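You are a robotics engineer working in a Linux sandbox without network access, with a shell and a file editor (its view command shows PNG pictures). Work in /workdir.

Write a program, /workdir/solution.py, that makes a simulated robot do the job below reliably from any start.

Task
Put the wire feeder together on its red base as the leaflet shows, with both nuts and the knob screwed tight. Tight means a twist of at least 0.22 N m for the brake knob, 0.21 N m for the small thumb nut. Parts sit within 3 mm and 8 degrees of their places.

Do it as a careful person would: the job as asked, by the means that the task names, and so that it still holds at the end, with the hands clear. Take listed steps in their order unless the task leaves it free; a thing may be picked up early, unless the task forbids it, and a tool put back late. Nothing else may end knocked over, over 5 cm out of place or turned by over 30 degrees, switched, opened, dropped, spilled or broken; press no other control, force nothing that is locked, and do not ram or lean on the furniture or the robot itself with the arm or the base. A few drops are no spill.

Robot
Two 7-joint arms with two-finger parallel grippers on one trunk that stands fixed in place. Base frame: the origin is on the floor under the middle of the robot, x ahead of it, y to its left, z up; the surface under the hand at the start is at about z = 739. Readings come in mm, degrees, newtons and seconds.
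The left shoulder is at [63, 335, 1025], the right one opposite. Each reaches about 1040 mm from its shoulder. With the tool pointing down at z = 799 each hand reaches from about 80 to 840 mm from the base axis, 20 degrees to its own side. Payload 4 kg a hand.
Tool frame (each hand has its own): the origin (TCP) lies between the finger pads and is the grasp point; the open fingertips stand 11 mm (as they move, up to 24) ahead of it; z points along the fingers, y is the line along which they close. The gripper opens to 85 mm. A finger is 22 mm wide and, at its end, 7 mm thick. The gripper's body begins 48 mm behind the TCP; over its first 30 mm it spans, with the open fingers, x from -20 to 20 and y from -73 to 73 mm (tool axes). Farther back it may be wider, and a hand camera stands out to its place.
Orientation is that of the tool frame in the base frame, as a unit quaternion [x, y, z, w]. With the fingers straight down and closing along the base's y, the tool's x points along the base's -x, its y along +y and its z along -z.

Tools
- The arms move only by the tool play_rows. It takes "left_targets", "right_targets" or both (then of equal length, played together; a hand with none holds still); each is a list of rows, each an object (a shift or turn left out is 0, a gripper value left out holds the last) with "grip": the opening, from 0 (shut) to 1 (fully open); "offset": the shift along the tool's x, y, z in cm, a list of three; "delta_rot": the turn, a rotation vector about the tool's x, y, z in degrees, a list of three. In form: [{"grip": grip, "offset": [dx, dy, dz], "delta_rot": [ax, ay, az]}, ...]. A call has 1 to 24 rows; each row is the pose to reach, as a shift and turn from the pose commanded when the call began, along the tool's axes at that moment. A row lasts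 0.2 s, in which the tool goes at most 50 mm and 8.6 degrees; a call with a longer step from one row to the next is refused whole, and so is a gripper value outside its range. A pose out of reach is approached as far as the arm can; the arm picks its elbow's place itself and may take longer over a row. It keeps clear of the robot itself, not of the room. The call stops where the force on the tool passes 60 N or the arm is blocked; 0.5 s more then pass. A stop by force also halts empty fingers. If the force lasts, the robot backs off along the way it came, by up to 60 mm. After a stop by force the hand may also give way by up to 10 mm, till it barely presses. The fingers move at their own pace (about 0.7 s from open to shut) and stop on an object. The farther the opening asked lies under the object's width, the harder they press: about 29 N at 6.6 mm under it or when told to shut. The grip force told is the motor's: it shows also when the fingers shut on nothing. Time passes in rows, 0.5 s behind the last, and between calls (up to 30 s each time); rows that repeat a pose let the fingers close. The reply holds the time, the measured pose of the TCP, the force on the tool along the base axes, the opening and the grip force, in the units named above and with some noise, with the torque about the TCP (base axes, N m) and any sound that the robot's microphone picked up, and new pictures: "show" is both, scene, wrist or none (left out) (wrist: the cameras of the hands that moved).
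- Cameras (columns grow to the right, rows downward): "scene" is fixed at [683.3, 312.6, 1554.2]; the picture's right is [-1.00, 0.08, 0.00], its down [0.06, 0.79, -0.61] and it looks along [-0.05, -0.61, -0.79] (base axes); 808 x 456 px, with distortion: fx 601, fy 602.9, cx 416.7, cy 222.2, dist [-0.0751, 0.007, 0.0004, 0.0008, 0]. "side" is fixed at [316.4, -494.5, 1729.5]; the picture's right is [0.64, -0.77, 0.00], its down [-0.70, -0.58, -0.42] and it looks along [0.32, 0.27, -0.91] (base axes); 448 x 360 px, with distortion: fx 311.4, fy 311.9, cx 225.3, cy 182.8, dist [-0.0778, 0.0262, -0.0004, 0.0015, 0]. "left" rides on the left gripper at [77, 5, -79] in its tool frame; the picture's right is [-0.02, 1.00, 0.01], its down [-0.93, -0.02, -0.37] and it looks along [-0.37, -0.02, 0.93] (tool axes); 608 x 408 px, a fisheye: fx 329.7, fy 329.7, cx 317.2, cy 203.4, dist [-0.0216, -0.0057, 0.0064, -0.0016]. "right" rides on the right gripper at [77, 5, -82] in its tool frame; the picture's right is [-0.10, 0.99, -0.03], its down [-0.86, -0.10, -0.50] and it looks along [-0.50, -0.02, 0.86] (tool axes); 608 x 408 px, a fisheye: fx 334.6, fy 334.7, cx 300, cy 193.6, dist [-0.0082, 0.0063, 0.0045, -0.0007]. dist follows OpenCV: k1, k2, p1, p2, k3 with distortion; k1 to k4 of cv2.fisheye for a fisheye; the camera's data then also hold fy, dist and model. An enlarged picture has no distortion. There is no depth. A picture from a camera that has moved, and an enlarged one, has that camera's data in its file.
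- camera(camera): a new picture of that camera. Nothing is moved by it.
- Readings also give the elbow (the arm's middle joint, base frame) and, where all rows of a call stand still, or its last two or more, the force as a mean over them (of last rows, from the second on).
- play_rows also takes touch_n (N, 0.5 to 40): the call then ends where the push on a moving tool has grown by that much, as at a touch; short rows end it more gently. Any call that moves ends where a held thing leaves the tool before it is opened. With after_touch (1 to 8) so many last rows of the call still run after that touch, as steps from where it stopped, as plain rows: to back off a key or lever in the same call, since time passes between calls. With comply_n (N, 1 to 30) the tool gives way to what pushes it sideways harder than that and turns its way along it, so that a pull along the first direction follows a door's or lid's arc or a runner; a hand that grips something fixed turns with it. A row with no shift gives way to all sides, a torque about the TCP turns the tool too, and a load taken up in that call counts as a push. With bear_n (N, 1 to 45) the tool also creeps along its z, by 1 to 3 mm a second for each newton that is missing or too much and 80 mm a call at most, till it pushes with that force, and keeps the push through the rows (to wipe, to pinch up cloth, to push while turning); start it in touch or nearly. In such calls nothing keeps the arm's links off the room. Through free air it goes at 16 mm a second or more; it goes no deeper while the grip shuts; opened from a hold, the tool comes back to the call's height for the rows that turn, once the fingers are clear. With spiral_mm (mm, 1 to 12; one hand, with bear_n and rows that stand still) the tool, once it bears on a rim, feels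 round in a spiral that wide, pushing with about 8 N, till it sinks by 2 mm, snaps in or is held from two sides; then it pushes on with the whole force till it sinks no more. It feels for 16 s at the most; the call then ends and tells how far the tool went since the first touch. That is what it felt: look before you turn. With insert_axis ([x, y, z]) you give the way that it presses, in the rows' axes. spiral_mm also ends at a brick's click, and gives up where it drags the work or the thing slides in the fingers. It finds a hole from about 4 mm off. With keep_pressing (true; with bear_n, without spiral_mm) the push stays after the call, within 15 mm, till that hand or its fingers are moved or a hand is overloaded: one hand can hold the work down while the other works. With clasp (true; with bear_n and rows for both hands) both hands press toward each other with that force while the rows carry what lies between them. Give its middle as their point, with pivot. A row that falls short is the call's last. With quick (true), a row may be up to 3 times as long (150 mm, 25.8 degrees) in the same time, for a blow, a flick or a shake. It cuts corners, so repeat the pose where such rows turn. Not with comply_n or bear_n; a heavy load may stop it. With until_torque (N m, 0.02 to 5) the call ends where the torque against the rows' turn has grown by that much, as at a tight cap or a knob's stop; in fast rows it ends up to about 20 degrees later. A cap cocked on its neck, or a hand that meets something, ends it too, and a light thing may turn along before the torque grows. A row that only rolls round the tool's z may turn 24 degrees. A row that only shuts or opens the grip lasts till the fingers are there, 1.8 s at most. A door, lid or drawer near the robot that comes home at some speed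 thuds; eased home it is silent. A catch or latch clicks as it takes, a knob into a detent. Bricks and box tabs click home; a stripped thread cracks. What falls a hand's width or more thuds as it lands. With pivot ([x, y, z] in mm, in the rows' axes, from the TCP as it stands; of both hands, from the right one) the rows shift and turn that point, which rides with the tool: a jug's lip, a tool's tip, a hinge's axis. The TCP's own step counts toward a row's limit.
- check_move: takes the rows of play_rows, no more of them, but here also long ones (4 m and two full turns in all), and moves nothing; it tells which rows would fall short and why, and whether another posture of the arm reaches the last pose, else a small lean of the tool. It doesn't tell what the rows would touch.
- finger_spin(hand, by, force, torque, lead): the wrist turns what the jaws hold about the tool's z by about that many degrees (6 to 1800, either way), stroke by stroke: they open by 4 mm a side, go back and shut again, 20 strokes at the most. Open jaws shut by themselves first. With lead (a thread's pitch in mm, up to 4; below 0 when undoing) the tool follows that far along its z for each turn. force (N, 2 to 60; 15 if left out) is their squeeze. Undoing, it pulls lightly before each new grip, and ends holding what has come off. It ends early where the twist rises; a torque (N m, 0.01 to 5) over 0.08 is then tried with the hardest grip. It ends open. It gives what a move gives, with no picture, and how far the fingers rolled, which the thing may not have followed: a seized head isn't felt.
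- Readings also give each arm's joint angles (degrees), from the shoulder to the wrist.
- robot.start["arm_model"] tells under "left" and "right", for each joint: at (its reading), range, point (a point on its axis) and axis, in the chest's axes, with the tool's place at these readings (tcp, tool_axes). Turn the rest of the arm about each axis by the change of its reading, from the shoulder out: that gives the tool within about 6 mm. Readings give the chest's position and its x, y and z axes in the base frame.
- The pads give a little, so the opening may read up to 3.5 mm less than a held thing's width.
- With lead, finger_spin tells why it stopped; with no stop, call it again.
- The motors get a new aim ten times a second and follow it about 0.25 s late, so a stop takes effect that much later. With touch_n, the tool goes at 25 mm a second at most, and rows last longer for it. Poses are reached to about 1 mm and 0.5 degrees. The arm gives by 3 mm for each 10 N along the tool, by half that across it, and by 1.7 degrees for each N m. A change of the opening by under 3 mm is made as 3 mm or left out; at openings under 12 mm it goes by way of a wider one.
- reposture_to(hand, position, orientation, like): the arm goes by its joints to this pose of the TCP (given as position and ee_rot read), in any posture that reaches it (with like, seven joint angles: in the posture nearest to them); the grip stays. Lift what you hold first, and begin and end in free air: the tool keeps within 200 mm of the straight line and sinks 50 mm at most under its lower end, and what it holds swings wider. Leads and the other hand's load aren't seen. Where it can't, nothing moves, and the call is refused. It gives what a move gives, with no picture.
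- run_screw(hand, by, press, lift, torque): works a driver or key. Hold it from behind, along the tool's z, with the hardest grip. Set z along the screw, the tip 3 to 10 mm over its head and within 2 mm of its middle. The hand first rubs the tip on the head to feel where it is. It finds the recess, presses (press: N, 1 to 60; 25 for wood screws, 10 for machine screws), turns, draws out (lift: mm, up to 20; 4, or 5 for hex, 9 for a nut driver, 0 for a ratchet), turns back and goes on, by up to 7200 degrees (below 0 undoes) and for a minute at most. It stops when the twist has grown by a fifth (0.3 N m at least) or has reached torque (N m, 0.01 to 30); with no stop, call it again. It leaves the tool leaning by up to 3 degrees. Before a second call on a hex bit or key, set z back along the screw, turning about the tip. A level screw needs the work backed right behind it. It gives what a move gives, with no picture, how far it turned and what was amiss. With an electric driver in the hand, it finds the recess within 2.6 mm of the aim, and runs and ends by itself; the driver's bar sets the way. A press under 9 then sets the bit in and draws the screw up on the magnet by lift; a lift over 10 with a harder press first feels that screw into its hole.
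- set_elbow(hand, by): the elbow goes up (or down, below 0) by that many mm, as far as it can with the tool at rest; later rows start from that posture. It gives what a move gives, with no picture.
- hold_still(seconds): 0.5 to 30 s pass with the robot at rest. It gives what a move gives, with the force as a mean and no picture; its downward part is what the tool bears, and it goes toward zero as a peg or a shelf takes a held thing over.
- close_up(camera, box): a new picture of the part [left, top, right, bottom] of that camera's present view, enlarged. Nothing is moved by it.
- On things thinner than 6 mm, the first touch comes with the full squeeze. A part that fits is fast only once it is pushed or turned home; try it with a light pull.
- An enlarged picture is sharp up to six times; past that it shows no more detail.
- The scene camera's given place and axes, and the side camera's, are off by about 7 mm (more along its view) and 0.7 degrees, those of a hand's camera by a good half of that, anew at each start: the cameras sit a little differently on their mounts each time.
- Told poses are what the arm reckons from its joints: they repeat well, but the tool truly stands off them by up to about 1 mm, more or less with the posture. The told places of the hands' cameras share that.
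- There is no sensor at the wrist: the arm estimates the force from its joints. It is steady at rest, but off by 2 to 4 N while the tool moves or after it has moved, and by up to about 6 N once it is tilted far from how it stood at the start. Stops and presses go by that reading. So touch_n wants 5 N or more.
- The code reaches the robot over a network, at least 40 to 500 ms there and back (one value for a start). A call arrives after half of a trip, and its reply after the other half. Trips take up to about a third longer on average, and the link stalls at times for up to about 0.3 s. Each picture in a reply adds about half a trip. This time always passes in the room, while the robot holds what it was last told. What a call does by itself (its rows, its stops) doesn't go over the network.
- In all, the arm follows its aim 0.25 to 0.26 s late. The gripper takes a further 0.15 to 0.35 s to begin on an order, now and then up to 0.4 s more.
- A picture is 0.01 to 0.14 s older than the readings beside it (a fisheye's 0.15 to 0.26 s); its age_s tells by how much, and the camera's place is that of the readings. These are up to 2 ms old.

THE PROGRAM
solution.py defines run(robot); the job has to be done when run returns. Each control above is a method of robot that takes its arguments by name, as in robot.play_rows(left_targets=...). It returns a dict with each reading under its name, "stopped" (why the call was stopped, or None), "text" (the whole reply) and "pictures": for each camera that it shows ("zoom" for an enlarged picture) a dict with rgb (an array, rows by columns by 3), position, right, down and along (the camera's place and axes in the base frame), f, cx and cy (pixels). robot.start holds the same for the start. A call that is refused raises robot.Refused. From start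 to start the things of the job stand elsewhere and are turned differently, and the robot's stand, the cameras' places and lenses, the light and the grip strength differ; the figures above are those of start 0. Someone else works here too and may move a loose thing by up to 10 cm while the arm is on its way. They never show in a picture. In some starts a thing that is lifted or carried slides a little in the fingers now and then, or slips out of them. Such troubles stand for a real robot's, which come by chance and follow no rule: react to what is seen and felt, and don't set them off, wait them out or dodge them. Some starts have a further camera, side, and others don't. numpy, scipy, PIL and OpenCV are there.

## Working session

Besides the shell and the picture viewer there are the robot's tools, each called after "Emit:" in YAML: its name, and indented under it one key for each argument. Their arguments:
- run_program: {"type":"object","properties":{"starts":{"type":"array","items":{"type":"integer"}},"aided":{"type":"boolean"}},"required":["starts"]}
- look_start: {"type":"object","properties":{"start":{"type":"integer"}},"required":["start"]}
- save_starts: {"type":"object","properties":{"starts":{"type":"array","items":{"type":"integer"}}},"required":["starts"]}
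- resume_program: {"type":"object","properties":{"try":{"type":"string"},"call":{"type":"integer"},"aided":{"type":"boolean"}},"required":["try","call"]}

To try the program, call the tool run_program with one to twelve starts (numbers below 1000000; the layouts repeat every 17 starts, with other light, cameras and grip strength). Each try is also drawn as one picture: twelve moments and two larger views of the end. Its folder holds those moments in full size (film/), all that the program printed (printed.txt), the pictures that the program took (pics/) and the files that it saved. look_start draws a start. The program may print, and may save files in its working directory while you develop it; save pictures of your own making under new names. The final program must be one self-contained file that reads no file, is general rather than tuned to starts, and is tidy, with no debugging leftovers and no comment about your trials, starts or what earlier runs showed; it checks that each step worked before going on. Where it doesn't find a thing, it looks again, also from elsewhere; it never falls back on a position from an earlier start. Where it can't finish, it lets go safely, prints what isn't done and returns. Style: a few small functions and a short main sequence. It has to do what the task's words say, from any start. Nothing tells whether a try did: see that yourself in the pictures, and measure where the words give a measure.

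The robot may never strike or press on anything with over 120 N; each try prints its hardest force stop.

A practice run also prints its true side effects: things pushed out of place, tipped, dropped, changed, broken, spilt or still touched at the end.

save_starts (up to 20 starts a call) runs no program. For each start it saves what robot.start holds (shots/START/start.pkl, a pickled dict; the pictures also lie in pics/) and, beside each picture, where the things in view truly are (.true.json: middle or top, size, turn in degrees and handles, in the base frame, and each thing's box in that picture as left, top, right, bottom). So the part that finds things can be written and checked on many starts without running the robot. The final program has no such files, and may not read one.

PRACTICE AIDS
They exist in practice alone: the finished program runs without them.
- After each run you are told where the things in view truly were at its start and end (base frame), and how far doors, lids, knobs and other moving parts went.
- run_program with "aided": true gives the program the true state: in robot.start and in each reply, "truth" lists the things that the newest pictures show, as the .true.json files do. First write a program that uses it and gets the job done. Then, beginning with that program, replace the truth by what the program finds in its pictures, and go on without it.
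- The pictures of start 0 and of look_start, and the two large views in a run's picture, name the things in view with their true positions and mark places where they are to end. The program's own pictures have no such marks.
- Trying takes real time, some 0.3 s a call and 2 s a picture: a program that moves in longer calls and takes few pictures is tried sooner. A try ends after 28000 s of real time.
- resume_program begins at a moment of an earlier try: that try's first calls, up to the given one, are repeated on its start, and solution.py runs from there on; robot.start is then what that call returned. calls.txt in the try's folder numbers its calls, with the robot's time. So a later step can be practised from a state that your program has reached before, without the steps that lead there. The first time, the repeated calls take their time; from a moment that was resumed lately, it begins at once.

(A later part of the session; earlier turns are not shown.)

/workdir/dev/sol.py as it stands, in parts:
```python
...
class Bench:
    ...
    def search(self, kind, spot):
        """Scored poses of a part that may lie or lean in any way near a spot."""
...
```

```bash
cd /workdir && cat src/80_bench.py
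```

```text
# ---------------------------------------------------------------- the work bench

DETOURS = [(0, 1100), (110, 1100), (110, 800), (110, 700), (160, 620), (160, 520), (240, 620), (330, 500)]


def lacks(parts, kind):
    return sum(part.kind is kind for part in parts) < len(kind.places)


def beside(parts, points):
    """The points that belong to none of these parts."""
    for part in parts:
        points = points[cKDTree(part.points).query(points)[0] > 12 + 0.15 * part.kind.half.max()]
    return points


class Bench:
    """What is known of the base, of the parts and of all that is in the way."""

    def __init__(self, hand):
        self.hand, self.base, self.clutter = hand, None, None
        self.loose, self.fitted, self.false_leads, self.hold = [], [], [], None

    @property
    def seated(self):
        return [Part(part.kind, self.base @ part.T) for part in self.fitted]

    @property
    def holding(self):
        return self.hold is not None and 4 < self.hand.width < self.hold.opening - 2

    def off_plate(self, points, margin=0):
        return (abs(moved(inv(self.base), points)[..., :2]) > PLATE[-1, :2] + margin).any(-1)

    def survey(self, variant=0):
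        """Looks over the whole table, and notes the base, the upright parts and all else that stands there."""
        self.retire()
        if not self.hold:
            self.hand.grip(FULLY_OPEN)
        self.views = scan_table(self.hand, variant)
        if self.base is None:
            self.base = calibrate(self.hand, find_base(self.views), self.views)
            self.table, self.scale = self.base[2, 3], norm(self.base[:3, 0])
            self.front = moved(self.base, PLATE)[:, 0].min()
            self.chart = Chart((*WORK_MIDDLE, self.table + 8), WORK_REACH, 1.5)
        else:
            self.base = find_base_again(self.views, self.base)
        self.note_parts()
        points = beside(self.loose, relief(self.views, self.table))
        points = points[self.off_plate(points, 8)]
        self.walls = walls_in(points, self.table, self.base)
        self.hand.wall = self.walls[0]
        self.others = standing(points[(points[:, :2] @ self.walls[:, :2].T + self.walls[:, 2] > 25).all(1)], self.table)

    def note_parts(self):
        """Notes the upright parts, and the places of edges that are neither theirs nor were there at first."""
        edges = norm(self.chart.edges(self.views), axis=0)
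        self.loose = self.sightings(blurred(edges, 4) - (0 if self.clutter is None else self.clutter))
        rest = blurred(edges * ~self.chart.covered(self.loose + self.seated, self.views), 4)
        if self.clutter is None:
            self.clutter = 1.5 * cv2.dilate(rest, np.ones((5, 5))) + (edges == 0)
        self.strangers = self.chart.peaks(rest - self.clutter, 0.05)

    def resting(self, kind, face, xy, level):
        part = Part(kind, pose((*xy, level), scale=self.scale) @ face)
        return Part(kind, lifted(part.T, level - part.bottom))

    def shapes(self, kind, face):
        """Scored shapes in the last survey that look like a part on that face."""
        for score, part in matches(self.views, self.resting(kind, face, WORK_MIDDLE, self.table), WORK_REACH, max(1, kind.half.max() / 30)):
            if self.off_plate(part.T[:3, 3]) and all(apart(part.T, T) > 15 for T in self.false_leads):
                yield score * colour_likeness(self.views, part) * 0.5 ** (apart(part.T, self.base) / 580) ** 6, part

    def sightings(self, novelty):
        """The likeliest upright parts, of each kind as many as are not yet on the base."""
        found, parts = [], []
        for kind in LEAFLET:
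            for score, part in self.shapes(kind, np.eye(4)) if lacks(self.fitted, kind) else ():
                found.append((score if novelty.T[tuple(self.chart.cells(part.points).T)].max() > 0.04 else score / 2, part))
        for score, part in best_first(found):
            taken = any(other.encloses(part.T[:3, 3], (5, 5, 20)) for other in parts)
            if score > 0.18 and lacks(self.fitted + parts, part.kind) and not taken:
                parts.append(part)
        return parts

    def hiding_places(self, kind, mishap):
        """Where a missing part may be, the likeliest first."""
        places = self.strangers + [(0.08, moved(self.base, (x, 0, 0))) for x in (-105, 0, 105)] + [(0.05, mishap)]
        places += [(score / 4, part.T[:3, 3]) for face in kind.faces for score, part in self.shapes(kind, face)
                   if not any(other.encloses(part.T[:3, 3], 12) for other in self.loose)]
        spots = []
        for _, place in best_first((weight - norm((place - mishap)[:2]) / 4000, place[:2]) for weight, place in places):
            if 280 < norm(place - self.hand.shoulder[:2]) < 1000 and place[0] > 250 and all(norm(place - spot) > 35 for spot in spots):
                spots.append(place)
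        return [np.r_[spot, self.table] for spot in spots[:8]]

    def look_round(self, spot, margin):
        """Close views of a spot, from all sides that the hand can get to."""
        hand, obstacles = self.hand, self.obstacles()
        for side, tilt in itertools.product((-120, 120, 0, -220, 220), (15, 40, -10, 60, -30)):
            T = hand.viewpoint(spot, 260, hand.outward(spot), tilt) @ pose((0, side, 0))
            if hand.posture(T) is not None and obstacles.room(T, hand_points(FULLY_OPEN)) > 10 and self.way_to(T):
                self.travel(T)
                yield hand.look(spot, margin)

    def search(self, kind, spot):
        """Scored poses of a part that may lie or lean in any way near a spot."""
        size = norm(kind.half)
        views = list(itertools.islice(self.look_round(spot + (0, 0, 20), 70 + size), 5))
        across, upward = np.arange(-65, 65, size / 11), np.arange(3, 90, size / 11)
        centres = spot + np.stack(np.meshgrid(across, across, upward), -1).reshape(-1, 3)
        centres = centres[(centres[:, 2] < self.table + size) | (self.obstacles().distances(centres, size) < size)]
        for part in self.loose + self.seated:
            centres = centres[~part.encloses(centres, 0)]
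        return [(support + 0.1 * colour_likeness(views, part) - 0.2 / len(views), part)
                for support, part in (locate(views, kind, centres, self.scale) if len(views) > 1 else ())
                if part.bottom > self.table - 4 and not any(other.encloses(part.T[:3, 3], 0) for other in self.loose + self.seated)]

    def hunt(self, kind, mishap):
        """Seeks a part that the survey lacks, since it may have fallen over or onto something."""
        merit, part = 0.77, None
        for spot in self.hiding_places(kind, mishap):
            merit, part = best_first([(merit, part)] + self.search(kind, spot))[0]
            if merit > 0.85:
                break
        if part:
            self.loose.append(part)
            self.others = beside([part], self.others)

    def inspect(self, part):
        """Takes a close look at a loose part and puts its pose right; True if it lay about as expected."""
        kind, view = part.kind, self.hand.look(part.points, 28)
        guesses = [part] + [self.resting(kind, face, part.T[:2, 3], part.bottom) for face in kind.faces[int(part.upright):]]
        fits = [(best_fit(view, guess), guess is part or guess.upright) for guess in guesses]
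        merit, seen = best_first((support + 0.1 * likely, fit) for (support, fit), likely in fits)[0]
        if merit < 0.6:
            self.false_leads.append(part.T)
            raise Setback(f"the {kind.name} is not where it was seen")
        expected = apart(seen.T, part.T) < 6 and abs(seen.way_up) == abs(part.way_up)
        part.T = seen.T if kind.holes else band_up(view, seen)
        self.front = min(self.front, part.T[0, 3])
        return expected

    def check_base(self, seat):
        """Finds the base anew from where the hand is; False if it is not where it was."""
        view = self.hand.look(moved(self.base, (*seat[:2, 3], PLATE_TOP)), 150)
        for part in self.seated + ([Part(self.hold.load.kind, view.tool @ self.hold.load.T)] if self.hold else []):
            view.hide(part.T, part.kind.points, 1.5)
        base, support = fit_outlines([view], BASE_OUTLINES, lambda x: nudged(self.base, (x[0], x[1], 0), (0, 0, x[2])),
                                     (2, 2, 1), (16, 8, 4, 3))
        if support[0] > 0.6:
            self.base = base
        return support[0] > 0.6

    def correct_level(self, error):
        """Takes in that a seat was felt this much higher than the pictures told."""
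        by = 0.35 * np.clip(error, -1.2, 1.2)
        self.base, self.table = lifted(self.base, by), self.table + by
        for part in self.loose:
            part.T = lifted(part.T, by)

    def obstacles(self, without=None):
        parts = [part.points for part in self.loose + self.seated if part is not without]
        return Obstacles(np.concatenate([self.others, moved(self.base, BASE_POINTS)] + parts), self.walls, self.table)

    def retire(self):
        if self.base is None:
            self.hand.park()
        else:
            self.travel(self.hand.rest)

    def way_to(self, goal):
        """The poses of the most direct way on which the hand and its load clear everything; None if there is none."""
        hand, obstacles = self.hand, self.obstacles()
        shape = np.concatenate([hand_points(round(hand.width))] + ([self.hold.load.points] if self.hold else []))
        needed = min(obstacles.room(hand.aim, shape), obstacles.room(goal, shape), 10) - 2
        for straighten, (height, reach) in itertools.product((0, 0.5, 1), DETOURS):
            way, joints = [hand.aim], hand.joints
            for T in [hand.drawn_back(end, self.table + height, reach, straighten) for end in (hand.aim, goal)] + [goal]:
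                if np.allclose(T, way[-1]):
                    continue
                leg = hand.route(joints, T, lambda at: obstacles.room(at, shape) > needed)
                if leg is None:
                    break
                way, joints = way + leg, hand.posture(T)
            else:
                return way[1:]
        return None

    def travel(self, goal, opening=None):
        """Takes the hand to about `goal`."""
        hand = self.hand
        if opening is not None and abs(opening - hand.width) > 2:
            hand.grip(opening)
        way = [] if apart(hand.aim, goal) < 6 and abs(hand.aim - goal)[:3, :3].max() < 0.06 else self.way_to(goal)
        if way is None:
            raise Setback("there is no free way for the hand")
        for T in way:
            hand.swing_to(T)
```

```bash
cd /workdir && cat src/50_base.py src/60_room.py src/70_parts.py
```

```text
# ---------------------------------------------------------------- finding the base

WORK_MIDDLE, WORK_REACH = (650, -160), 650


def scan_table(hand, variant):
    """Overlapping pictures of the whole work area; each variant takes them from other places."""
    views, columns = [], list(enumerate(np.linspace(-1, 1, 7)))
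    for x_eye, x_target, row in ((400, 500, columns), (540, 820, columns[::-1])):
        for number, across in row:
            stagger = 35 * (-1) ** (number + variant)
            eye = np.array([x_eye + stagger, -10 + 230 * across, TABLE_GUESS + 450 + 30 * (variant % 3)])
            target = np.array([x_target, -130 + 470 * across, TABLE_GUESS])
            sight = target - eye
            tilt = 12 + math.degrees(math.acos(-unit(sight)[2]))
            T = hand.viewpoint(target, norm(sight), bearing(sight), tilt)
            if hand.posture(T) is not None:
                hand.swing_to(T)
                views.append(hand.look(target, 0.55 * norm(sight)))
    return views


def spot_base(views):
    """The place, direction (but for a half turn) and rough scale of the long red plate."""
    chart, votes, found = Chart((*WORK_MIDDLE, TABLE_GUESS + PLATE_TOP), WORK_REACH, 3), 0, []
    for view in views:
        red, valid = redness(chart.laid(view, view.rgb)), chart.laid(view, view.clear) > 0
        votes = votes + valid * np.sign(red - np.median(red[valid]) - 0.16)
    around = chart.cell * np.stack(np.meshgrid(range(-60, 61), range(-60, 61), 0), -1)[:, :, 0]
    for turn, scale in itertools.product(range(0, 180, 2), (0.93, 0.98, 1.03, 1.08)):
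        T = pose(turn=(0, 0, turn), scale=scale)
        outside = (abs(moved(inv(T), around)) - PLATE[-1])[..., :2].max(-1)
        plate, rim = outside < 0, abs(outside - 10) < 10
        likeness = cv2.filter2D(np.float32(votes > 0), -1, plate / plate.sum() - rim / rim.sum())
        found += [(score, nudged(T, (*at[:2], TABLE_GUESS))) for score, at in chart.peaks(likeness, 0.35)]
    if not found:
        raise Setback("the red base is not in sight")
    return best_first(found)[0][1]


def find_base(views):
    guess = spot_base(views)
    fits = [fit_outlines(views, BASE_OUTLINES, lambda x: nudged(guess, x[:3], (0, 0, flip + x[3]), 1 + x[4]),
                         (10, 10, 10, 5, 0.05), (20, 12, 8)) for flip in (0, 180)]
    return max(fits, key=lambda fit: fit[1].sum())[0]


def find_base_again(views, base):
    seen = spot_base(views)
    turn = (bearing(seen[:, 0]) - bearing(base[:, 0]) + 90) % 180 - 90
    guess = nudged(base, (*(seen - base)[:2, 3], 0), (0, 0, turn))
    return fit_outlines(views, BASE_OUTLINES, lambda x: nudged(guess, (x[0], x[1], 0), (0, 0, x[2])), (10, 10, 5), (20, 10, 5))[0]


def calibrate(hand, base, far_views):
    """Looks at the base from all sides, and finds how the camera truly sits and where the base is."""
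    middle, views = moved(base, (0, 0, PLATE_TOP)), list(far_views)
    for distance, turn, tilt in ((240, 135, 0), (310, 45, 0), (240, -45, 0), (260, -80, 45), (310, -135, 0)):
        hand.swing_to(hand.viewpoint(middle, distance, hand.outward(middle) + turn, tilt))
        views.append(hand.look(middle, 160))

    def place(x):
        hand.correction = pose(x[5:8], x[8:])
        return nudged(base, x[:3], (0, 0, x[3]), 1 + x[4])

    base, support = fit_outlines(views, BASE_OUTLINES, place, (10, 10, 10, 5, 0.05, 5, 5, 5, 1, 1, 1), (24, 14, 8, 4, 3))
    if support.mean() < 0.5:
        raise Setback("the pictures of the base do not agree")
    table = np.median([view.rgb[::8, ::8] for view in views[len(far_views):]], (0, 1, 2))
    hand.doubt, hand.tint = 0.7, table / table.max()
    return base


# ---------------------------------------------------------------- what is in the way

AMPLE = 12.0


def relief(views, table):
    """Points on the edges of all that stands on the table: along each ray, the level at which the views agree."""
    eye = pose(np.mean([view.eye for view in views], 0), (180, 0, 0)) @ pose(turn=(0, 32, 0))
    P, size, details = np.array([[260, 0, 300], [0, 260, 380], [0, 0, 1]]) @ inv(eye)[:3], (580, 840), []
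    for view in views:
        detail = blurred(view.shade, 1.0) - blurred(view.shade, 2.2)
        details.append(view.clear * detail / np.sqrt(blurred(detail ** 2, 3) + 0.005 ** 2))
    levels = table + np.arange(-20, 300, 4)
    best, usual, level, picture = np.zeros((4, *size[::-1]), np.float32)
    for z in levels:
        count, total, power = np.zeros((3, *size[::-1]), np.float32)
        for view, detail in zip(views, details):
            H = view.from_plane(z) @ inv(np.c_[P[:, :2], P[:, 2] * z + P[:, 3]])
            layer = warped(detail, H, size)
            count += layer != 0
            total += layer
            power += layer ** 2
        agreement = blurred((total ** 2 - power) / np.maximum(count - 1, 1), 2) / (blurred(power, 2) + 0.05 * count + 0.3)
        usual += np.maximum(agreement, 0) / len(levels)
        better = agreement > best
        best[better], level[better], picture[better] = agreement[better], z, (total / (count + 0.01))[better]
    sure = np.where((best > 0.55) & (usual < 0.4 * best), level, 0).astype(np.int16)
    cv2.filterSpeckles(sure, 0, 90, 5)
    v, u = np.nonzero((sure > 0) & (np.hypot(*np.gradient(picture)) > 0.45))
    rays = np.c_[u, v, np.ones(len(u))] @ inv(P[:, :3]).T
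    points = eye[:3, 3] + rays * ((level[v, u] - eye[2, 3]) / rays[:, 2])[:, None]
    return points[np.unique(points // 3, axis=0, return_index=True)[1]]


def walls_in(points, table, base):
    """The walls along the table's right and far edges, as rows (a, b, c) with a x + b y + c > 0 on this side."""
    edges = points[abs(points[:, 2] - table) < 10, :2]
    right, lines = edges[edges[:, 1] < base[1, 3] - 100], []
    for angle in np.radians(np.arange(-30, 30, 0.25)):
        inward = np.array([-math.sin(angle), math.cos(angle)])
        counts, offsets = np.histogram(right @ inward, np.arange(-1500, 500, 2))
        counts = np.convolve(counts, np.ones(5), "same")
        lines.append((counts.max(), *inward, -offsets[counts.argmax()] - 3))
    _, a, b, c = max(lines)
    return np.array([[a, b, c], [-b, a, np.percentile(edges @ (b, -a), 99) - 10]])


def standing(points, table):
    """Those points that are joined to the table; the others are mismatches."""
    points = points[points[:, 2] > table + 6]
    cells = tuple(((points - points.min(0)) // 12).astype(int).T)
    grid = np.zeros(np.max(cells, 1) + 1, bool)
    grid[cells] = True
    groups = ndimage.label(grid, np.ones((3, 3, 3)))[0][cells]
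    return points[np.isin(groups, groups[points[:, 2] < table + 45])]


class Obstacles:
    def __init__(self, points, walls, table):
        self.tree, self.walls, self.table = cKDTree(points), walls, table

    def distances(self, points, most):
        to_things = self.tree.query(points, distance_upper_bound=most)[0]
        to_walls = (points[:, :2] @ self.walls[:, :2].T + self.walls[:, 2]).min(1)
        return np.minimum(np.minimum(to_things, to_walls), most)

    def any_within(self, T, low, high):
        """Whether anything lies in a box that is given in the frame T."""
        near = moved(inv(T), self.tree.data[self.tree.query_ball_point(T[:3, 3], norm(np.subtract(high, low)))])
        return ((near > low) & (near < high)).all(1).any()

    def room(self, T, shape):
        """The least free space round points that ride with the tool; those far up the hand need more."""
        points, margin = moved(T, shape), 0.07 * np.clip(10 - shape[:, 2], 0, 250)
        if (points[:, 2] - self.table < 0.6 * margin - 0.5).any():
            return -math.inf
        return min((self.distances(points, 30) - margin).min(), AMPLE)


# ---------------------------------------------------------------- finding the parts

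def agreement(chart, edges, part, eye):
    """For each cell of the chart, how well the edges suit the part's outlines if the eye sees its middle there."""
    solids = [solid for solid, _ in part.kind.outlines if not turned_away(part.T, solid, eye)]
    shadows = [(chart.cast(moved(part.T, solid), eye) - chart.cast(part.T[:3, 3], eye))[:, :2] / chart.cell for solid in solids]
    reach, weights, stencil = int(abs(shadows[0]).max()) + 4, [1.0] + [0.35] * (len(solids) - 1), 0
    for weight, shadow in zip(weights, shadows):
        image = np.zeros((8 * reach + 4,) * 2, np.float32)
        cv2.fillConvexPoly(image, cv2.convexHull((4 * (shadow + reach) + 2).astype(np.int32)), 1.0)
        outline = edge_directions(cv2.resize(image, None, fx=0.25, fy=0.25, interpolation=cv2.INTER_AREA))
        stencil = stencil + weight / sum(weights) * outline / norm(outline, axis=0).sum()
    return sum(cv2.filter2D(layer, -1, kernel) for layer, kernel in zip(edges, stencil))


def hues(views, points):
    """The warmth, greenness and brightness at these points against the table's, as logarithms."""
    shown = [view for view in views if view.shows(view.pixels(points)).mean() > 0.5] or views
    red, green, blue = np.log(np.median([view.tones(points) for view in shown], 0)).T
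    return np.c_[red - blue, green - (red + blue) / 2, np.max([red, green, blue], 0).clip(max=0.4)]


def colour_likeness(views, part):
    """Near 1 if the colour is right and no leaves grow from the thing, as from a hub of the other kit."""
    face = moved(part.T, 0.72 * part.kind.points)
    if part.upright:
        face[:, 2] = part.top
    miss = (np.median(hues(views, face), 0) - part.kind.colour) / (0.25 + 0.35 * abs(part.kind.colour[0]), 0.3, 0.6)
    leaves = hues(views, part.T[:3, 3] + lathe((24, 0)))[:, 1] > 0.4
    return math.exp(-(miss ** 4).sum()) * (not (leaves & np.roll(leaves, 24)).any())


def matches(views, sample, reach, cell):
    """Scored sightings of the sample's shape within `reach` of it, on the same face and level; the best first."""
    kind, middle = sample.kind, sample.T[:3, 3]
    chart = Chart((*middle[:2], middle[2] if kind.round and not sample.way_up else sample.top - 0.5), reach, cell)
    edges, eye = chart.edges(views), views[0].eye if len(views) == 1 else middle + (0, 0, 1e6)
    best, turns = np.zeros((2, *chart.size), np.float32)
    for turn in np.arange(0, sample.period or 1, math.degrees(2.2 * cell / kind.half.max())):
        score = agreement(chart, edges, Part(kind, nudged(sample.T, turn=(0, 0, turn))), eye)
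        turns[score > best], best = turn, np.maximum(best, score)
    return [(score, Part(kind, nudged(sample.T, at - chart.cast(middle, eye), (0, 0, turns.T[tuple(chart.cells(at))]))))
            for score, at in chart.peaks(best, 0.15)]


def best_fit(view, guess):
    """How well a close view bears out that a part lies about as guessed, and its pose put right."""
    size, found = guess.kind.half.max(), []
    near = [part for _, part in matches([view], guess, 1.5 * size + 25, max(0.4, size / 50)) if apart(part.T, guess.T) < 14]
    for part, turn in itertools.product([guess] + near[:3], range(0, guess.period or 1, 180)):
        T, support = fit_outlines([view], part.kind.outlines, lambda x: nudged(part.T, (*x[:2], 0), (0, 0, turn + x[2])),
                                  (2, 2, 3), (16, 10, 6, 4))
        found.append((support.mean(), Part(part.kind, T)))
    return best_first(found)[0]


def locate(views, kind, centres, scale):
    """Scored poses of a part that may lie or lean in any way, with its middle at one of the centres."""
    middle, size, random = np.median(centres, 0), norm(kind.half), np.random.default_rng(0)
    chart, rough = Chart(middle, 100 + size, size / 18), []
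    sights = [(view.eye, chart.edges([view]), chart.cells(chart.cast(centres, view.eye)) @ (1, chart.size[0])) for view in views]
    for face, spread in itertools.product(kind.faces, (1, 12, 25)):
        for turn in np.arange(0, Part(kind, face).period or 4 * spread, 3):
            part = Part(kind, pose(middle, (0, 0, turn), scale) @ pose(turn=(*random.normal(0, spread, 2), 0)) @ face)
            scores = sum(agreement(chart, edges, part, eye).take(cells) for eye, edges, cells in sights)
            rough.append((scores.max(), nudged(part.T, centres[scores.argmax()] - middle)))
    for _, guess in best_first(rough)[:24]:
        T, support = fit_outlines(views, kind.outlines, lambda x: nudged(guess, x[:3], x[3:]),
                                  (5, 5, 5, 15, 15, 15), (round(6 + size / 4), 8, 5, 3))
        yield support.mean(), Part(kind, T)


def band_up(view, guide):
    """The pose of a wire guide with its z toward the end that has the green band."""
    girth = guide.kind.points[abs(guide.kind.points[:, 2]) < 1]
    facing = girth[np.argsort(norm(moved(guide.T, girth) - view.eye, axis=1))[:5]]
    heights = np.outer((1, -1), GREEN_BAND + np.arange(-3, 4)).ravel()
    greenest = max(heights, key=lambda z: np.median(hues([view], moved(guide.T, facing + (0, 0, z)))[:, 1]))
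    return guide.T @ pose(turn=(180 * (greenest < 0), 0, 0))
```

```bash
cd /workdir && cat src/30_view.py; cat dev/off.py; cat dev/t_plan.py; cat dev/t_ov.py
```

```text
# ---------------------------------------------------------------- pictures

def camera_pose(picture):
    T = pose(picture["position"])
    T[:3, :3] = Rotation.from_matrix(np.c_[picture["right"], picture["down"], picture["along"]]).as_matrix()
    return T


def warped(image, H, size):
    return cv2.warpPerspective(image, H, size, flags=cv2.WARP_INVERSE_MAP | cv2.INTER_LINEAR, borderMode=cv2.BORDER_REPLICATE)


def blurred(image, sigma):
    return cv2.GaussianBlur(image, (0, 0), sigma)


def edge_directions(shade):
    """The doubled direction of the edges as a vector, of length near 1 on the crest of a clear edge."""
    gx, gy = (cv2.Sobel(shade, cv2.CV_32F, *order, scale=1 / 8) for order in ((1, 0), (0, 1)))
    power = gx * gx + gy * gy
    return np.array([gx * gx - gy * gy, 2 * gx * gy]) / (cv2.dilate(power, np.ones((5, 5))) + 0.022 ** 2)


def turned_away(T, solid, eye):
    """Whether the solid is a mere rim, on a face that the eye doesn't see."""
    return np.ptp(solid[:, 2]) == 0 and unit(moved(inv(T), eye) - solid[0])[2] * np.sign(solid[0, 2]) < 0.3


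def redness(rgb):
    return (rgb[..., 0] - rgb[..., 1]) / (rgb[..., 0] + rgb[..., 1] + 20)


class View:
    """An enlarged picture of a hand's camera."""

    def __init__(self, hand, picture):
        self.hand, self.told = hand, camera_pose(picture)
        self.rgb = blurred(picture["rgb"].astype(np.float32), 0.7)
        self.shade = np.log(self.rgb.min(2) + 25)
        self.brightness = np.median(self.rgb[::8, ::8].max(2))
        self.K = np.array([[picture["f"], 0, picture["cx"]], [0, picture["f"], picture["cy"]], [0, 0, 1]])
        self.tool = self.told @ inv(hand.mount)
        self.clear = np.zeros(self.rgb.shape[:2], np.uint8)
        self.clear[4:-4, 4:-4] = 1
        for solid in finger_blocks(hand.width):
            self.hide(self.tool, solid, hand.doubt)

    @property
    def T(self):
        return self.told @ self.hand.correction

    @property
    def eye(self):
        return self.T[:3, 3]

    def pixels(self, points):
        p = moved(inv(self.T), points) @ self.K.T
        return p[..., :2] / np.maximum(p[..., 2:], 1)

    def from_plane(self, z):
        """The homography from (x, y) at height z to pixels."""
        P = self.K @ inv(self.T)[:3]
        return np.c_[P[:, :2], P[:, 2] * z + P[:, 3]]

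    def colours(self, uv):
        return cv2.remap(self.rgb, uv.astype(np.float32), None, cv2.INTER_LINEAR, borderMode=cv2.BORDER_REPLICATE)

    def tones(self, points):
        """The colours at these points, as shares of the table's."""
        return (np.minimum(self.colours(self.pixels(points)[None])[0] / self.hand.tint, 255) + 10) / (self.brightness + 10)

    def hide(self, T, solid, margin):
        corners = self.pixels(moved(T, solid + margin * np.sign(solid - solid.mean(0))))
        cv2.fillConvexPoly(self.clear, cv2.convexHull(corners.clip(-3e4, 3e4).astype(np.int32)), 0)

    def shows(self, uv):
        u, v = uv.clip(0, np.array(self.clear.shape[::-1]) - 1).astype(int).T
        return self.clear[v, u] > 0

    def outline(self, T, solid):
        """Points of a convex solid along its outline, with the outline's outward normals in the picture."""
        uv = self.pixels(moved(T, solid))
        i = cv2.convexHull(uv.astype(np.float32), returnPoints=False)[:, 0]
        j = np.roll(i, -1)
        side = uv[j] - uv[i]
        length = norm(side, axis=1) + 1e-9
        ends = np.cumsum(length)
        way = np.linspace(0, ends[-1], int(np.clip(ends[-1] / 5, 24, 240)), endpoint=False)
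        k = np.searchsorted(ends, way, side="right")
        rest = ((ends[k] - way) / length[k])[:, None]
        points = solid[i[k]] * rest + solid[j[k]] * (1 - rest)
        seen = self.shows(self.pixels(moved(T, points)))
        return points[seen], (np.c_[side[k, 1], -side[k, 0]] / length[k, None])[seen]

    def edges(self, uv, normals, reach, red_inside):
        """How far along each normal the best edge lies (NaN: none); red_inside is 1, -1, or 0 for any edge."""
        t = np.arange(-reach - 3, reach + 4)
        rgb = self.colours(uv[:, None] + normals[:, None] * t[:, None])
        slope = norm(rgb[:, 3:-1] - rgb[:, 1:-3], axis=2)
        before, here, after = slope[:, :-2], slope[:, 1:-1], slope[:, 2:]
        merit = np.sqrt(here)
        if red_inside:
            merit = red_inside * (redness(rgb[:, 1:-5]) - redness(rgb[:, 5:-1])) - 0.1
        merit = merit * (here >= np.maximum(before, after)) * (here > 6) * np.exp(-0.5 * (t[3:-3] / reach) ** 2)
        exact = t[3:-3] + 0.5 * (before - after) / np.minimum(before - 2 * here + after, -1e-6)
        return np.where(merit.max(1) > 0, exact[np.arange(len(uv)), merit.argmax(1)], np.nan)


class Chart:
    """A level square round a point, cut into cells, onto which pictures are laid."""

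    def __init__(self, middle, reach, cell):
        self.corner, self.cell, self.size = np.subtract(middle, (reach, reach, 0)), cell, (round(2 * reach / cell),) * 2

    def cells(self, points):
        return np.round((points - self.corner)[..., :2] / self.cell).clip(0, self.size[0] - 1).astype(np.int32)

    def cast(self, points, eye):
        """Where the eye sees these points on the chart's level."""
        return eye + (points - eye) * (self.corner[2] - eye[2]) / (points[..., 2:] - eye[2])

    def laid(self, view, image):
        x, y, z = self.corner
        return warped(image, view.from_plane(z) @ [[self.cell, 0, x], [0, self.cell, y], [0, 0, 1]], self.size)

    def edges(self, views):
        """The directions of the edges on which the views agree."""
        shown = [self.laid(view, view.clear) for view in views]
        total = sum(valid * edge_directions(self.laid(view, view.shade)) for view, valid in zip(views, shown))
        return total / np.maximum(sum(shown), min(len(views), 3))

    def covered(self, parts, views):
        """The cells that these parts cover in any of the views, or nearly so."""
        mask = np.zeros(self.size, np.uint8)
        for part, view in itertools.product(parts, views):
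            if view.shows(view.pixels(part.T[:3, 3])):
                cv2.fillConvexPoly(mask, cv2.convexHull(self.cells(self.cast(part.points, view.eye))), 1)
        return cv2.dilate(mask, np.ones((7, 7))) > 0

    def peaks(self, image, least):
        """The heights and places of the image's peaks, the highest first."""
        cells = np.argwhere((image > least) & (image == cv2.dilate(image, np.ones((21, 21)))))
        return best_first((image[v, u], self.corner + (u * self.cell, v * self.cell, 0)) for v, u in cells)[:60]


def fit_outlines(views, outlines, place, slack, reaches):
    """Adjusts the parameters of place(x) till the outlines lie on edges in all views.

    `slack` is how far each parameter may be expected to go from zero.
    Returns the pose and the share of each outline in sight that lies on an edge.
    """
    x, slack = np.zeros(len(slack)), np.array(slack, float)

    def misses(x):
        T = place(x)
        return [((view.pixels(moved(T, points)) - found) * normals).sum(1) for view, points, normals, found, _ in pairs]

    for reach in reaches:
        T, pairs = place(x), []
        for view, (number, (solid, red_inside)) in itertools.product(views, enumerate(outlines)):
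            if turned_away(T, solid, view.eye):
                continue
            points, normals = view.outline(T, solid)
            uv = view.pixels(moved(T, points))
            if len(uv) and np.ptp(uv, axis=0).max() > reach:
                found = uv + normals * view.edges(uv, normals, reach, red_inside)[:, None]
                pairs.append((view, points, normals, found, number))
        x = least_squares(lambda x: np.nan_to_num(np.concatenate(misses(x) + [x / slack])), x,
                          loss="cauchy", f_scale=reach / 5, x_scale=slack, max_nfev=15).x
    hits = {0: []}
    for pair, miss in zip(pairs, misses(x)):
        hits.setdefault(pair[-1], []).extend(abs(miss) < 0.6 * reaches[-1])
    return place(x), np.array([np.mean(on_edge + [0.5]) for on_edge in hits.values()])


import sys,glob,json,pickle,time; sys.path.insert(0,'/workdir/dev')
from sol import *; from mont import mont; from truth import truth
from PIL import Image
np.set_printoptions(suppress=True,linewidth=220,precision=2)
def pic(f):
    c=json.load(open(f[:-4]+'.json')); c['rgb']=np.array(Image.open(f).convert('RGB')); return c
class Fake:
    def __init__(s,n): s.start=pickle.load(open(f'/workdir/shots/{n}/start.pkl','rb'))
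def bgr(a): return np.clip(a,0,255).astype(np.uint8)[...,::-1].copy()
def draw(v,T,solids,im=None,col=(255,255,0)):
    im=bgr(v.rgb*(0.6+0.4*v.clear[...,None])) if im is None else im
    for s in [s for s in solids if not turned_away(T,s,v.eye)]:
        for p in v.pixels(moved(T,v.outline(T,s)[0])): cv2.circle(im,(int(p[0]+.5),int(p[1]+.5)),1,col,-1)
    return im
def small(im,k): return cv2.resize(im,None,fx=k,fy=k,interpolation=cv2.INTER_AREA)
class Run:
    def __init__(s,d):
        s.d=d; s.start=pickle.load(open(d+'/start.pkl','rb')); s.hand=Hand(s,'right'); s.files=sorted(glob.glob(d+'/pics/*zoom*.png'))
    def views(s,a=0,b=None): return [View(s.hand,pic(f)) for f in s.files[a:b]]
def rv(T): return Rotation.from_matrix(T[:3,:3]/norm(T[:3,0])).as_rotvec(degrees=True)
def load(s):
    r=Run(f'/workdir/data/{s}'); V=r.views(); base,r.hand.correction=pickle.load(open(r.d+'/cal.pkl','rb')); r.hand.doubt=0.7
    t=np.median([v.rgb[::8,::8] for v in V[14:19]],(0,1,2)); r.hand.tint=t/t.max()
    return r.hand,base,V
import sol,os
def bench_of(s,fresh=False):
    hand,base,V=load(s); b=Bench(hand); f=f'/workdir/data/bench{s}.pkl'
    if fresh or not os.path.exists(f):
        sol.scan_table=lambda *a:V[:14]; sol.find_base=lambda *a:0; sol.calibrate=lambda *a:base
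        hand.park=lambda:0; hand.grip=lambda w:0
        b.survey(); d=dict(b.__dict__); d.pop('hand'); d.pop('views'); d['loose']=[(LEAFLET.index(p.kind),p.T) for p in b.loose]; pickle.dump(d,open(f,'wb'))
    b.__dict__.update(pickle.load(open(f,'rb'))); b.loose=[Part(LEAFLET[i],T) for i,T in b.loose]; hand.wall=b.walls[0]
    return b
def looks(d,why=None):
    r=Run(d); L=pickle.load(open(d+'/looks.pkl','rb')); out=[]
    files=sorted(r.files,key=lambda f:int(os.path.basename(f).split('_')[0]))
    for i,(l,f) in enumerate(zip(L,files)):
        if why is None or l['why']==why or (not isinstance(why,str) and i in why):
            h=Hand(r,'right'); h.width,h.correction,h.tint,h.doubt=l['width'],l['correction'],l['tint'],l['doubt']
            mk=lambda q:Part(LEAFLET[q[0]],q[1].copy()) if q else None
            l=dict(l,i=i,view=View(h,pic(f)),hand=h,part=mk(l['part']),load=mk(l['load']),fitted=[mk(q) for q in l['fitted']],file=f); yield l
def surveys(d):
    """lists of look dicts, one per survey; all with the calibrated camera"""
    d=glob.glob('/workdir/runs/'+d.replace('s','_start'))[0]; L=pickle.load(open(d+'/looks.pkl','rb')); G=[]
    for i,l in enumerate(L):
        if l['why']=='scan_table':
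            if i==0 or L[i-1]['why']!='scan_table' or len(G[-1])==14: G.append([])
            G[-1].append(i)
    for g in G:
        LL=list(looks(d,g))
        for l in LL: l['hand'].correction,l['hand'].tint=L[-1]['correction'],L[-1]['tint']; l['base']=l['base'] if l['base'] is not None else L[19]['base']
        yield LL
def state(d,call):
    """the bench as saved last before this call"""
    f=max((f for f in glob.glob(d+'/state*.pkl') if int(f.split('state')[-1][:-4])<=call),key=lambda f:int(f.split('state')[-1][:-4])); S=pickle.load(open(f,'rb'))
    h=Hand.__new__(Hand); h.__dict__.update(S.pop('hand')); b=Bench(h); b.__dict__.update(S); b.loose,b.fitted=([Part(LEAFLET[i],T) for i,T in L] for L in (b.loose,b.fitted)); h.wall=b.walls[0]; h.senses=np.array([1,1,-1,1,-1,1,-1]); return b
import sys; sys.path.insert(0,'/workdir/dev')
from off import *
cv2.setNumThreads(1)
ALL=pickle.load(open('/workdir/data/all.pkl','rb'))
def tilt_of(T): return round(math.degrees(math.asin(T[2,0])))
for s in map(int,sys.argv[2:]):
    t=time.process_time(); b=bench_of(s,sys.argv[1]=='f'); h=b.hand; out=[f'{time.process_time()-t:.0f}s']; t=time.process_time()
    def sw(T): h.aim=h.T=T; h.joints=h.posture(T); sw.n+=1
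    h.swing_to=sw; h.grip=lambda w:setattr(h,'width',w); sw.n=0; sw(h.rest)
    for k in LEAFLET:
        P=[p for p in b.loose if p.kind is k]
        if len(P)!=len(k.places) or any(norm(ALL[s][k.name]-p.T[:2,3],axis=1).min()>4 for p in P): out.append(f'WRONG {k.name} {[p.T[:2,3] for p in P]}')
        for place in k.places:
            seat=pose((*place,k.seat+k.half[2])); p=min([p for p in b.loose if p.kind is k],key=lambda p:norm(p.T[:2,3]-h.shoulder[:2]))
            try:
                while 1:
                    hold,placed=next_move(b,p,seat); T=hold.T; b.hold=None; b.travel(lifted(T,HOVER),hold.opening); room=b.obstacles(p).room(T,hand_points(round(hold.opening)))
                    if abs(tilt_of(T))>40 or room<9 or abs(hold.opening-hold.width-14)>2 or (k.name=='cover' and placed): out.append(f'{k.name[-5:]}({p.T[0,3]:.0f},{p.T[1,3]:.0f})t{tilt_of(T)} l{math.degrees(T[2,1]):.0f} r{room:.0f}'+(f' DRAG{apart(p.T,placed.T):.0f}' if not hold.opening else f' p{hold.opening-hold.width:.0f}'))
                    if not hold.opening: p.T=placed.T; continue
                    b.loose.remove(p); h.width=hold.width; b.hold=hold
                    if not placed: break
                    b.travel(lifted(hold.tool(placed.T),HOVER)); p=placed; b.loose.append(p)
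                st=seating(b,hold,seat); b.travel(lifted(hold.tool(b.base@st),over_base(b,k)))
            except Setback as e:
                out.append(f'FAIL {k.name}({p.T[0,3]:.0f},{p.T[1,3]:.0f}) {str(e)[:16]}')
                if p in b.loose: b.loose.remove(p)
            b.fitted.append(Part(k,seat))
    print(s,sw.n,f'{time.process_time()-t:.0f}s',' | '.join(out),flush=True)
# overlays: t_ov.py cols scale RUN:idx,idx ...   (scale<0: no overlay)
import sys; sys.path.insert(0,'/workdir/dev')
from off import *
ims=[]; k=float(sys.argv[2])
for a in sys.argv[3:]:
  r,ix=a.split(':'); r=r.replace('s','_start')
  for l in looks('/workdir/runs/'+r,list(map(int,ix.split(',')))):
    v=l['view']; im=bgr(v.rgb*(0.7+0.3*v.clear[...,None]))
    if k>0:
        if l['load']: draw(v,v.tool@l['load'].T,[s for s,_ in l['load'].kind.outlines],im,(255,0,255))
        if l['part']: draw(v,l['part'].T,[s for s,_ in l['part'].kind.outlines],im,(0,0,255) if l['why']=='inspect' else (0,255,0))
        if l['base'] is not None: draw(v,l['base'],[s for s,_ in BASE_OUTLINES],im,(255,255,0))
    im=small(im,abs(k)*608/max(im.shape)); cv2.putText(im,f"{a.split(':')[0]}:{l['i']} {l['why'][:10]}",(2,12),0,0.4,(0,255,255),1); ims.append(im)
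cv2.imwrite('/workdir/view/a.png',mont(ims,int(sys.argv[1])))
```

```bash
cd /workdir && grep -n "COVER" -A14 runs/040_start37/log.txt | head -24 | cut -c1-260; sed -n 474,479p runs/040_start37/calls.txt | cut -c1-300; python dev/t_ov.py 3 0.7 040s37:103,133,134 040s48:59,106,107
```

```text
245:c468 z102 COVER (37.3, -4)
246-c472 z103 inspect [783.86 -45.18] moved [0.04 0.66] up 1 sup [0.92 0.98 0.82] True
247-c473 z103 take tilt 28 bank 0 open 24.1 q [15. 78. 0. 26. -28. 68. 78.]
248-c474 z103 .glide reach_down off [0.01 0.25 0.66] rot [0.03 -0.08 -0.08] F [0.2, 1.4, 1.6] q3 -0.9
249-c475 z103 .glide reach_down off [0.01 0.25 0.29] rot [0.11 -0.01 -0.06] F [0.1, 1.1, 1.4] q3 -1.0
250-c478 z103 .glide let_go off [0.21 -0.5 0.56] rot [0.19 0.06 -0.04] F [-0.6, 2.0, 1.7] q3 -1.0
251-c478 z103 SETBACK the fingers did not get hold of the cover [0.92 0.98 0.82] [0.86 0.14 0.1]
252-c479 z103 .glide level_to off [0.01 0.25 0.3] rot [0.21 0.04 0.04] F [-0.4, 2.1, 1.1] q3 -0.9
253-c523 z117 survey base [571.62 -38.76 735.81] -7.78 1.0792 parts cover(797,-44) nut(745,-166) nut(600,240) ring(665,-148) spool(740,312) ring(764,-218) knob(803,329)
254:c523 z117 COVER (37.3, -4)
255-c523 z117 SETBACK the hand cannot get at the cover [0.86 0.14 0.1] [0.86 0.61 0.55 0.89 0.86 0.99 0.99 0.99 0.99 0.82 0.77 0.94 0.99]
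256-c524 z117 .glide level_to off [-0.46 0.93 -0.06] rot [-0.18 0.01 0.02] F [1.4, 0.8, -0.2] q3 0.2
257-c568 z131 survey base [571.87 -38.79 735.81] -7.8 1.0792 parts nut(745,-166) nut(600,240) ring(665,-148) spool(740,312) ring(764,-218) knob(803,329)
258-c568 z131 hunt cover strangers 0.22(783,-106) 0.21(774,-80) 0.21(762,-38) 0.20(753,0)
259-c585 z136 search [783. -106.] 5 views: 1.03 [798. -44.] up -2.0 lean 0
260:c585 z136 COVER (37.3, -4)
261-c585 z136 SETBACK the hand cannot get at the cover [0.98 0.12 0.19] [0.98 0.12 0.19]
262-c586 z136 .glide level_to off [-0.02 -0.12 -0.08] rot [-0.01 -0.23 -0.13] F [0.8, 0.2, 1.4] q3 -0.2
263-c630 z150 survey base [572.05 -38.84 735.81] -7.79 1.0792 parts nut(746,-166) nut(600,240) ring(665,-148) spool(740,312) ring(764,-218) knob(803,329)
264-c630 z150 hunt cover strangers 0.22(783,-105) 0.21(764,-42) 0.21(752,4) 0.20(786,27)
265-c647 z155 search [783. -105.] 5 views: 1.04 [798. -44.] up -1.9 lean 0
266:c647 z155 COVER (37.3, -4)
267-c647 z155 SETBACK the hand cannot get at the cover [1. 0.98 0.95] [0.29 0.41 0.38]
268-c648 z155 .glide level_to off [0.24 -0.49 0.32] rot [0.03 0.12 0.01] F [0.4, 0.6, 0.0] q3 -0.6
474 882.7 s play_rows
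475 884.4 s play_rows
476 890.0 s play_rows
477 892.1 s play_rows
478 893.9 s play_rows
479 896.5 s play_rows
```

View /workdir/view/a.png

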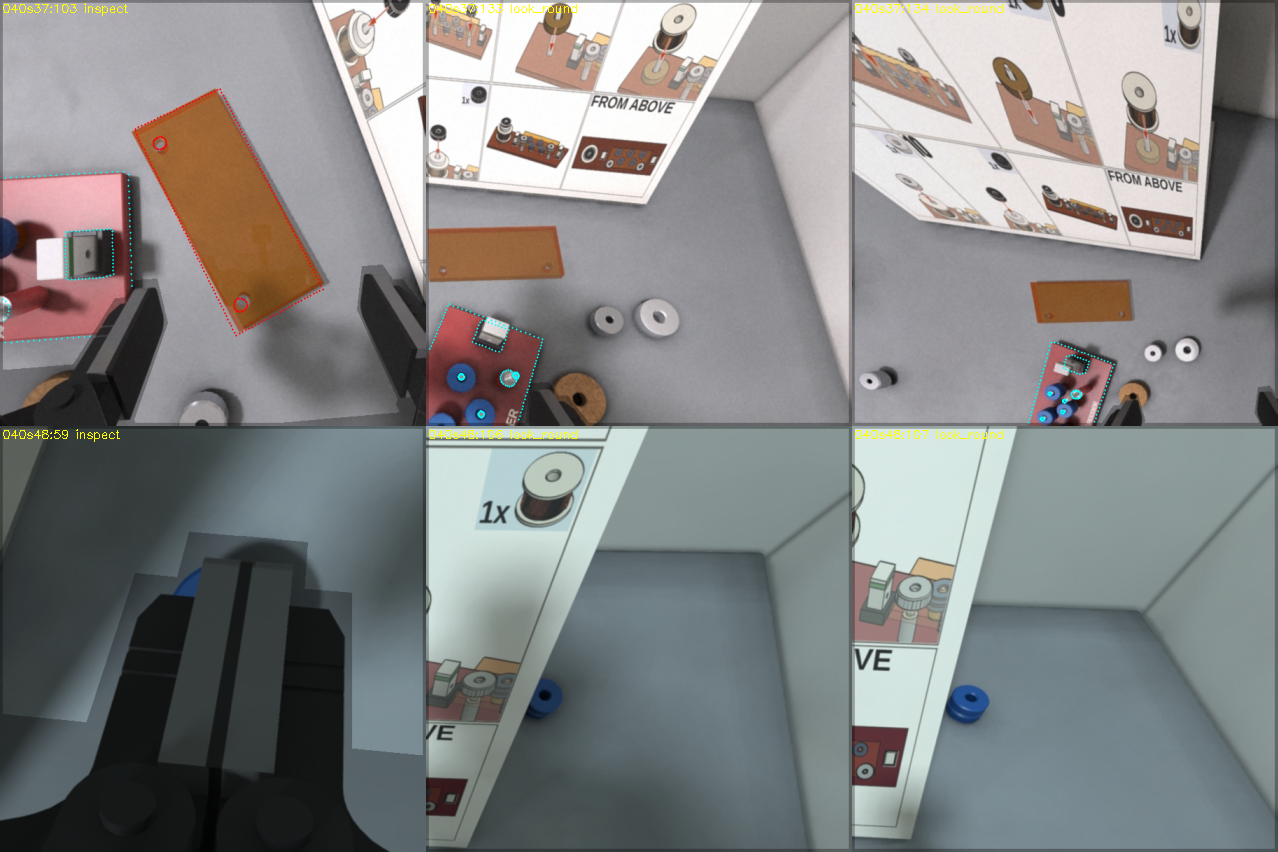

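```bash
cd /workdir && ls shots | tr '\n' ' '; cat dev/truth.py; ls data | tr '\n' ' '; echo; for L in 3 7 10 14; do for d in runs/*_start*; do s=${d##*start}; if [ $((s % 17)) = $L ] && [ -f $d/log.txt ]; then echo -n "$L s$s "; grep -m1 "survey base" $d/log.txt | sed -E 's/.*survey base//; s/(bush|roller)\([^)]*\) //g' | cut -c1-190; echo; fi; done; done | grep cover | sort -u -k2,2 | sort -n
```

```text
0 1 10 100 1001 11 12 123456 13 14 15 16 17 18 19 2 20 3 34 35 4 5 5002 51 6 7 77777 8 9 import json,glob
def truth(s):
    T={}
    for f in glob.glob(f'/workdir/shots/{s}/pics/*.true.json'):
        for t in json.load(open(f))['things']:
            T[(t['name'],tuple(t['centre']))]=t
    return [t for k,t in sorted(T.items())]
0 1 10 11 12 13 14 15 16 2 3 4 5 6 7 8 9 all.pkl bench0.pkl bench1.pkl bench10.pkl bench11.pkl bench12.pkl bench13.pkl bench14.pkl bench15.pkl bench16.pkl bench2.pkl bench3.pkl bench4.pkl bench5.pkl bench6.pkl bench7.pkl bench8.pkl bench9.pkl cloud0.npy cloud1.npy cloud10.npy cloud11.npy cloud12.npy cloud13.npy cloud14.npy cloud15.npy cloud16.npy cloud2.npy cloud3.npy cloud4.npy cloud5.npy cloud6.npy cloud7.npy cloud8.npy cloud9.npy m0.pkl m1.pkl m10.pkl m11.pkl m12.pkl m13.pkl m14.pkl m15.pkl m16.pkl m2.pkl m3.pkl m4.pkl m5.pkl m6.pkl m7.pkl m8.pkl m9.pkl relief0.npy relief1.npy relief1.pkl relief10.npy relief11.npy relief11.pkl relief12.npy relief13.npy relief13.pkl relief14.npy relief15.npy relief16.npy relief2.npy relief3.npy relief4.npy relief5.npy relief6.npy relief7.npy relief8.npy relief9.npy 
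3 s3  [571.55 -38.51 733.66] -7.65 1.0816 parts guide(734,229) guide(509,232) cover(784,-44) nut(747,-165) nut(600,242) ring(665,-148) spool(740,314) ring(764,-217) knob(803,331)
3 s37  [572.08 -39.17 733.68] -7.7 1.0792 parts guide(510,232) guide(735,228) cover(784,-46) nut(747,-166) nut(601,241) ring(666,-148) spool(741,313) ring(765,-218) knob(804,330)
7 s24  [664.38 -54.19 740.55] -71.81 1.0285 parts guide(688,209) guide(550,-9) cover(751,-360) nut(471,-253) nut(557,112) ring(647,-251) spool(569,-106) ring(639,263) knob(640,-310)
7 s41  [664.95 -55.35 740.82] -71.88 1.0297 parts guide(551,-10) guide(689,207) cover(751,-362) nut(558,112) nut(471,-254) ring(647,-253) spool(569,-107) ring(640,262) knob(641,-312)
7 s58  [665.92 -55.49 740.88] -71.89 1.0271 parts guide(552,-10) guide(690,207) cover(753,-362) nut(472,-254) nut(559,111) ring(648,-253) spool(570,-107) ring(641,262) knob(642,-311)
7 s7  [666.11 -55.13 740.45] -71.95 1.0288 parts guide(552,-9) guide(690,208) cover(753,-362) nut(472,-254) nut(559,112) ring(648,-253) spool(570,-107) ring(641,263) knob(641,-311)
10 s10  [598.59 -156.22 734.8] 0.28 1.0745 parts guide(611,69) guide(706,136) cover(775,-408) nut(530,69) nut(788,-236) ring(577,-390) spool(759,174) ring(813,-311) knob(657,13)
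10 s44  [599.34 -157.01 733.98] 0.26 1.0748 parts guide(707,136) guide(612,69) cover(775,-410) nut(531,69) nut(788,-237) ring(577,-391) spool(760,173) ring(814,-312) knob(659,12)
10 s61  [599.47 -155.94 733.93] 0.34 1.0741 parts guide(612,70) guide(707,137) cover(777,-408) nut(531,70) nut(789,-235) ring(577,-390) spool(760,175) ring(814,-311) knob(658,14)
14 s14  [621.9 -200.61 737.52] -91.72 1.0385 parts guide(516,12) guide(737,-391) cover(731,-199) nut(575,38) nut(609,-548) ring(792,-70) spool(761,21) ring(536,-270) knob(516,-190)
14 s31  [620.09 -200.02 736.29] -91.73 1.0394 parts guide(735,-391) guide(514,12) cover(729,-199) nut(573,38) nut(607,-548) ring(790,-69) spool(758,21) ring(534,-269) knob(515,-190)
14 s48  [621.51 -200.2 737.05] -91.78 1.0415 parts guide(736,-391) guide(516,12) cover(731,-199) nut(575,39) nut(608,-547) ring(792,-69) spool(761,22) ring(535,-269) knob(516,-190)
```

```bash
cd /workdir && cat dev/ed.py; grep -h -A3 "take tilt" runs/0[23]*/log.txt runs/04*/log.txt | python -c "
import sys,re
L=sys.stdin.read().split('\n')
n=0
for i,l in enumerate(L):
    m=re.search(r'take tilt (-?\d+).* q \[([^\]]*)\]',l)
    if m:
        n+=1; q=[float(x) for x in m[2].split()]
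        if abs(q[5])<14: print(m[1],q,[re.search(r'q3 (\S+)',x)[1] for x in L[i+1:i+4] if 'q3' in x])
print(n)
" | sort -u | tail -40
```

```text
def edit(p,*pairs):
    p='/workdir/'+p; s=open(p).read()
    for a,b in pairs:
        if isinstance(a,tuple):
            i=s.index(a[0]); j=s.index(a[1],i) if a[1] else len(s); s=s[:i]+b+s[j:]
        else:
            assert s.count(a)==1,(p,a,s.count(a)); s=s.replace(a,b)
    open(p,'w').write(s)
28 [3.0, 50.0, 8.0, 96.0, -29.0, 8.0, 23.0] ['5.7', '4.9', '8.1']
35 [-1.0, 50.0, 0.0, 103.0, -16.0, -8.0, 13.0] ['-10.2']
35 [-2.0, 50.0, 0.0, 103.0, -16.0, -8.0, 13.0] ['-11.1']
35 [-26.0, 52.0, 0.0, 98.0, -76.0, -12.0, 58.0] ['23.6', '28.7', '1.5']
35 [-27.0, 52.0, 0.0, 98.0, -68.0, -10.0, 54.0] ['24.3', '29.9', '-1.1']
42 [-3.0, 56.0, 5.0, 93.0, 26.0, -13.0, -25.0] ['6.0', '8.4', '2.5']
48 [-9.0, 62.0, 0.0, 84.0, -0.0, -13.0, 0.0] ['0.2', '0.3', '-0.1']
48 [40.0, 64.0, 0.0, 77.0, -0.0, -9.0, 0.0] ['-0.8', '-1.0', '-0.4']
60 [42.0, 89.0, 0.0, 24.0, -0.0, 7.0, 0.0] ['-0.7', '-0.7', '-0.8']
802
```

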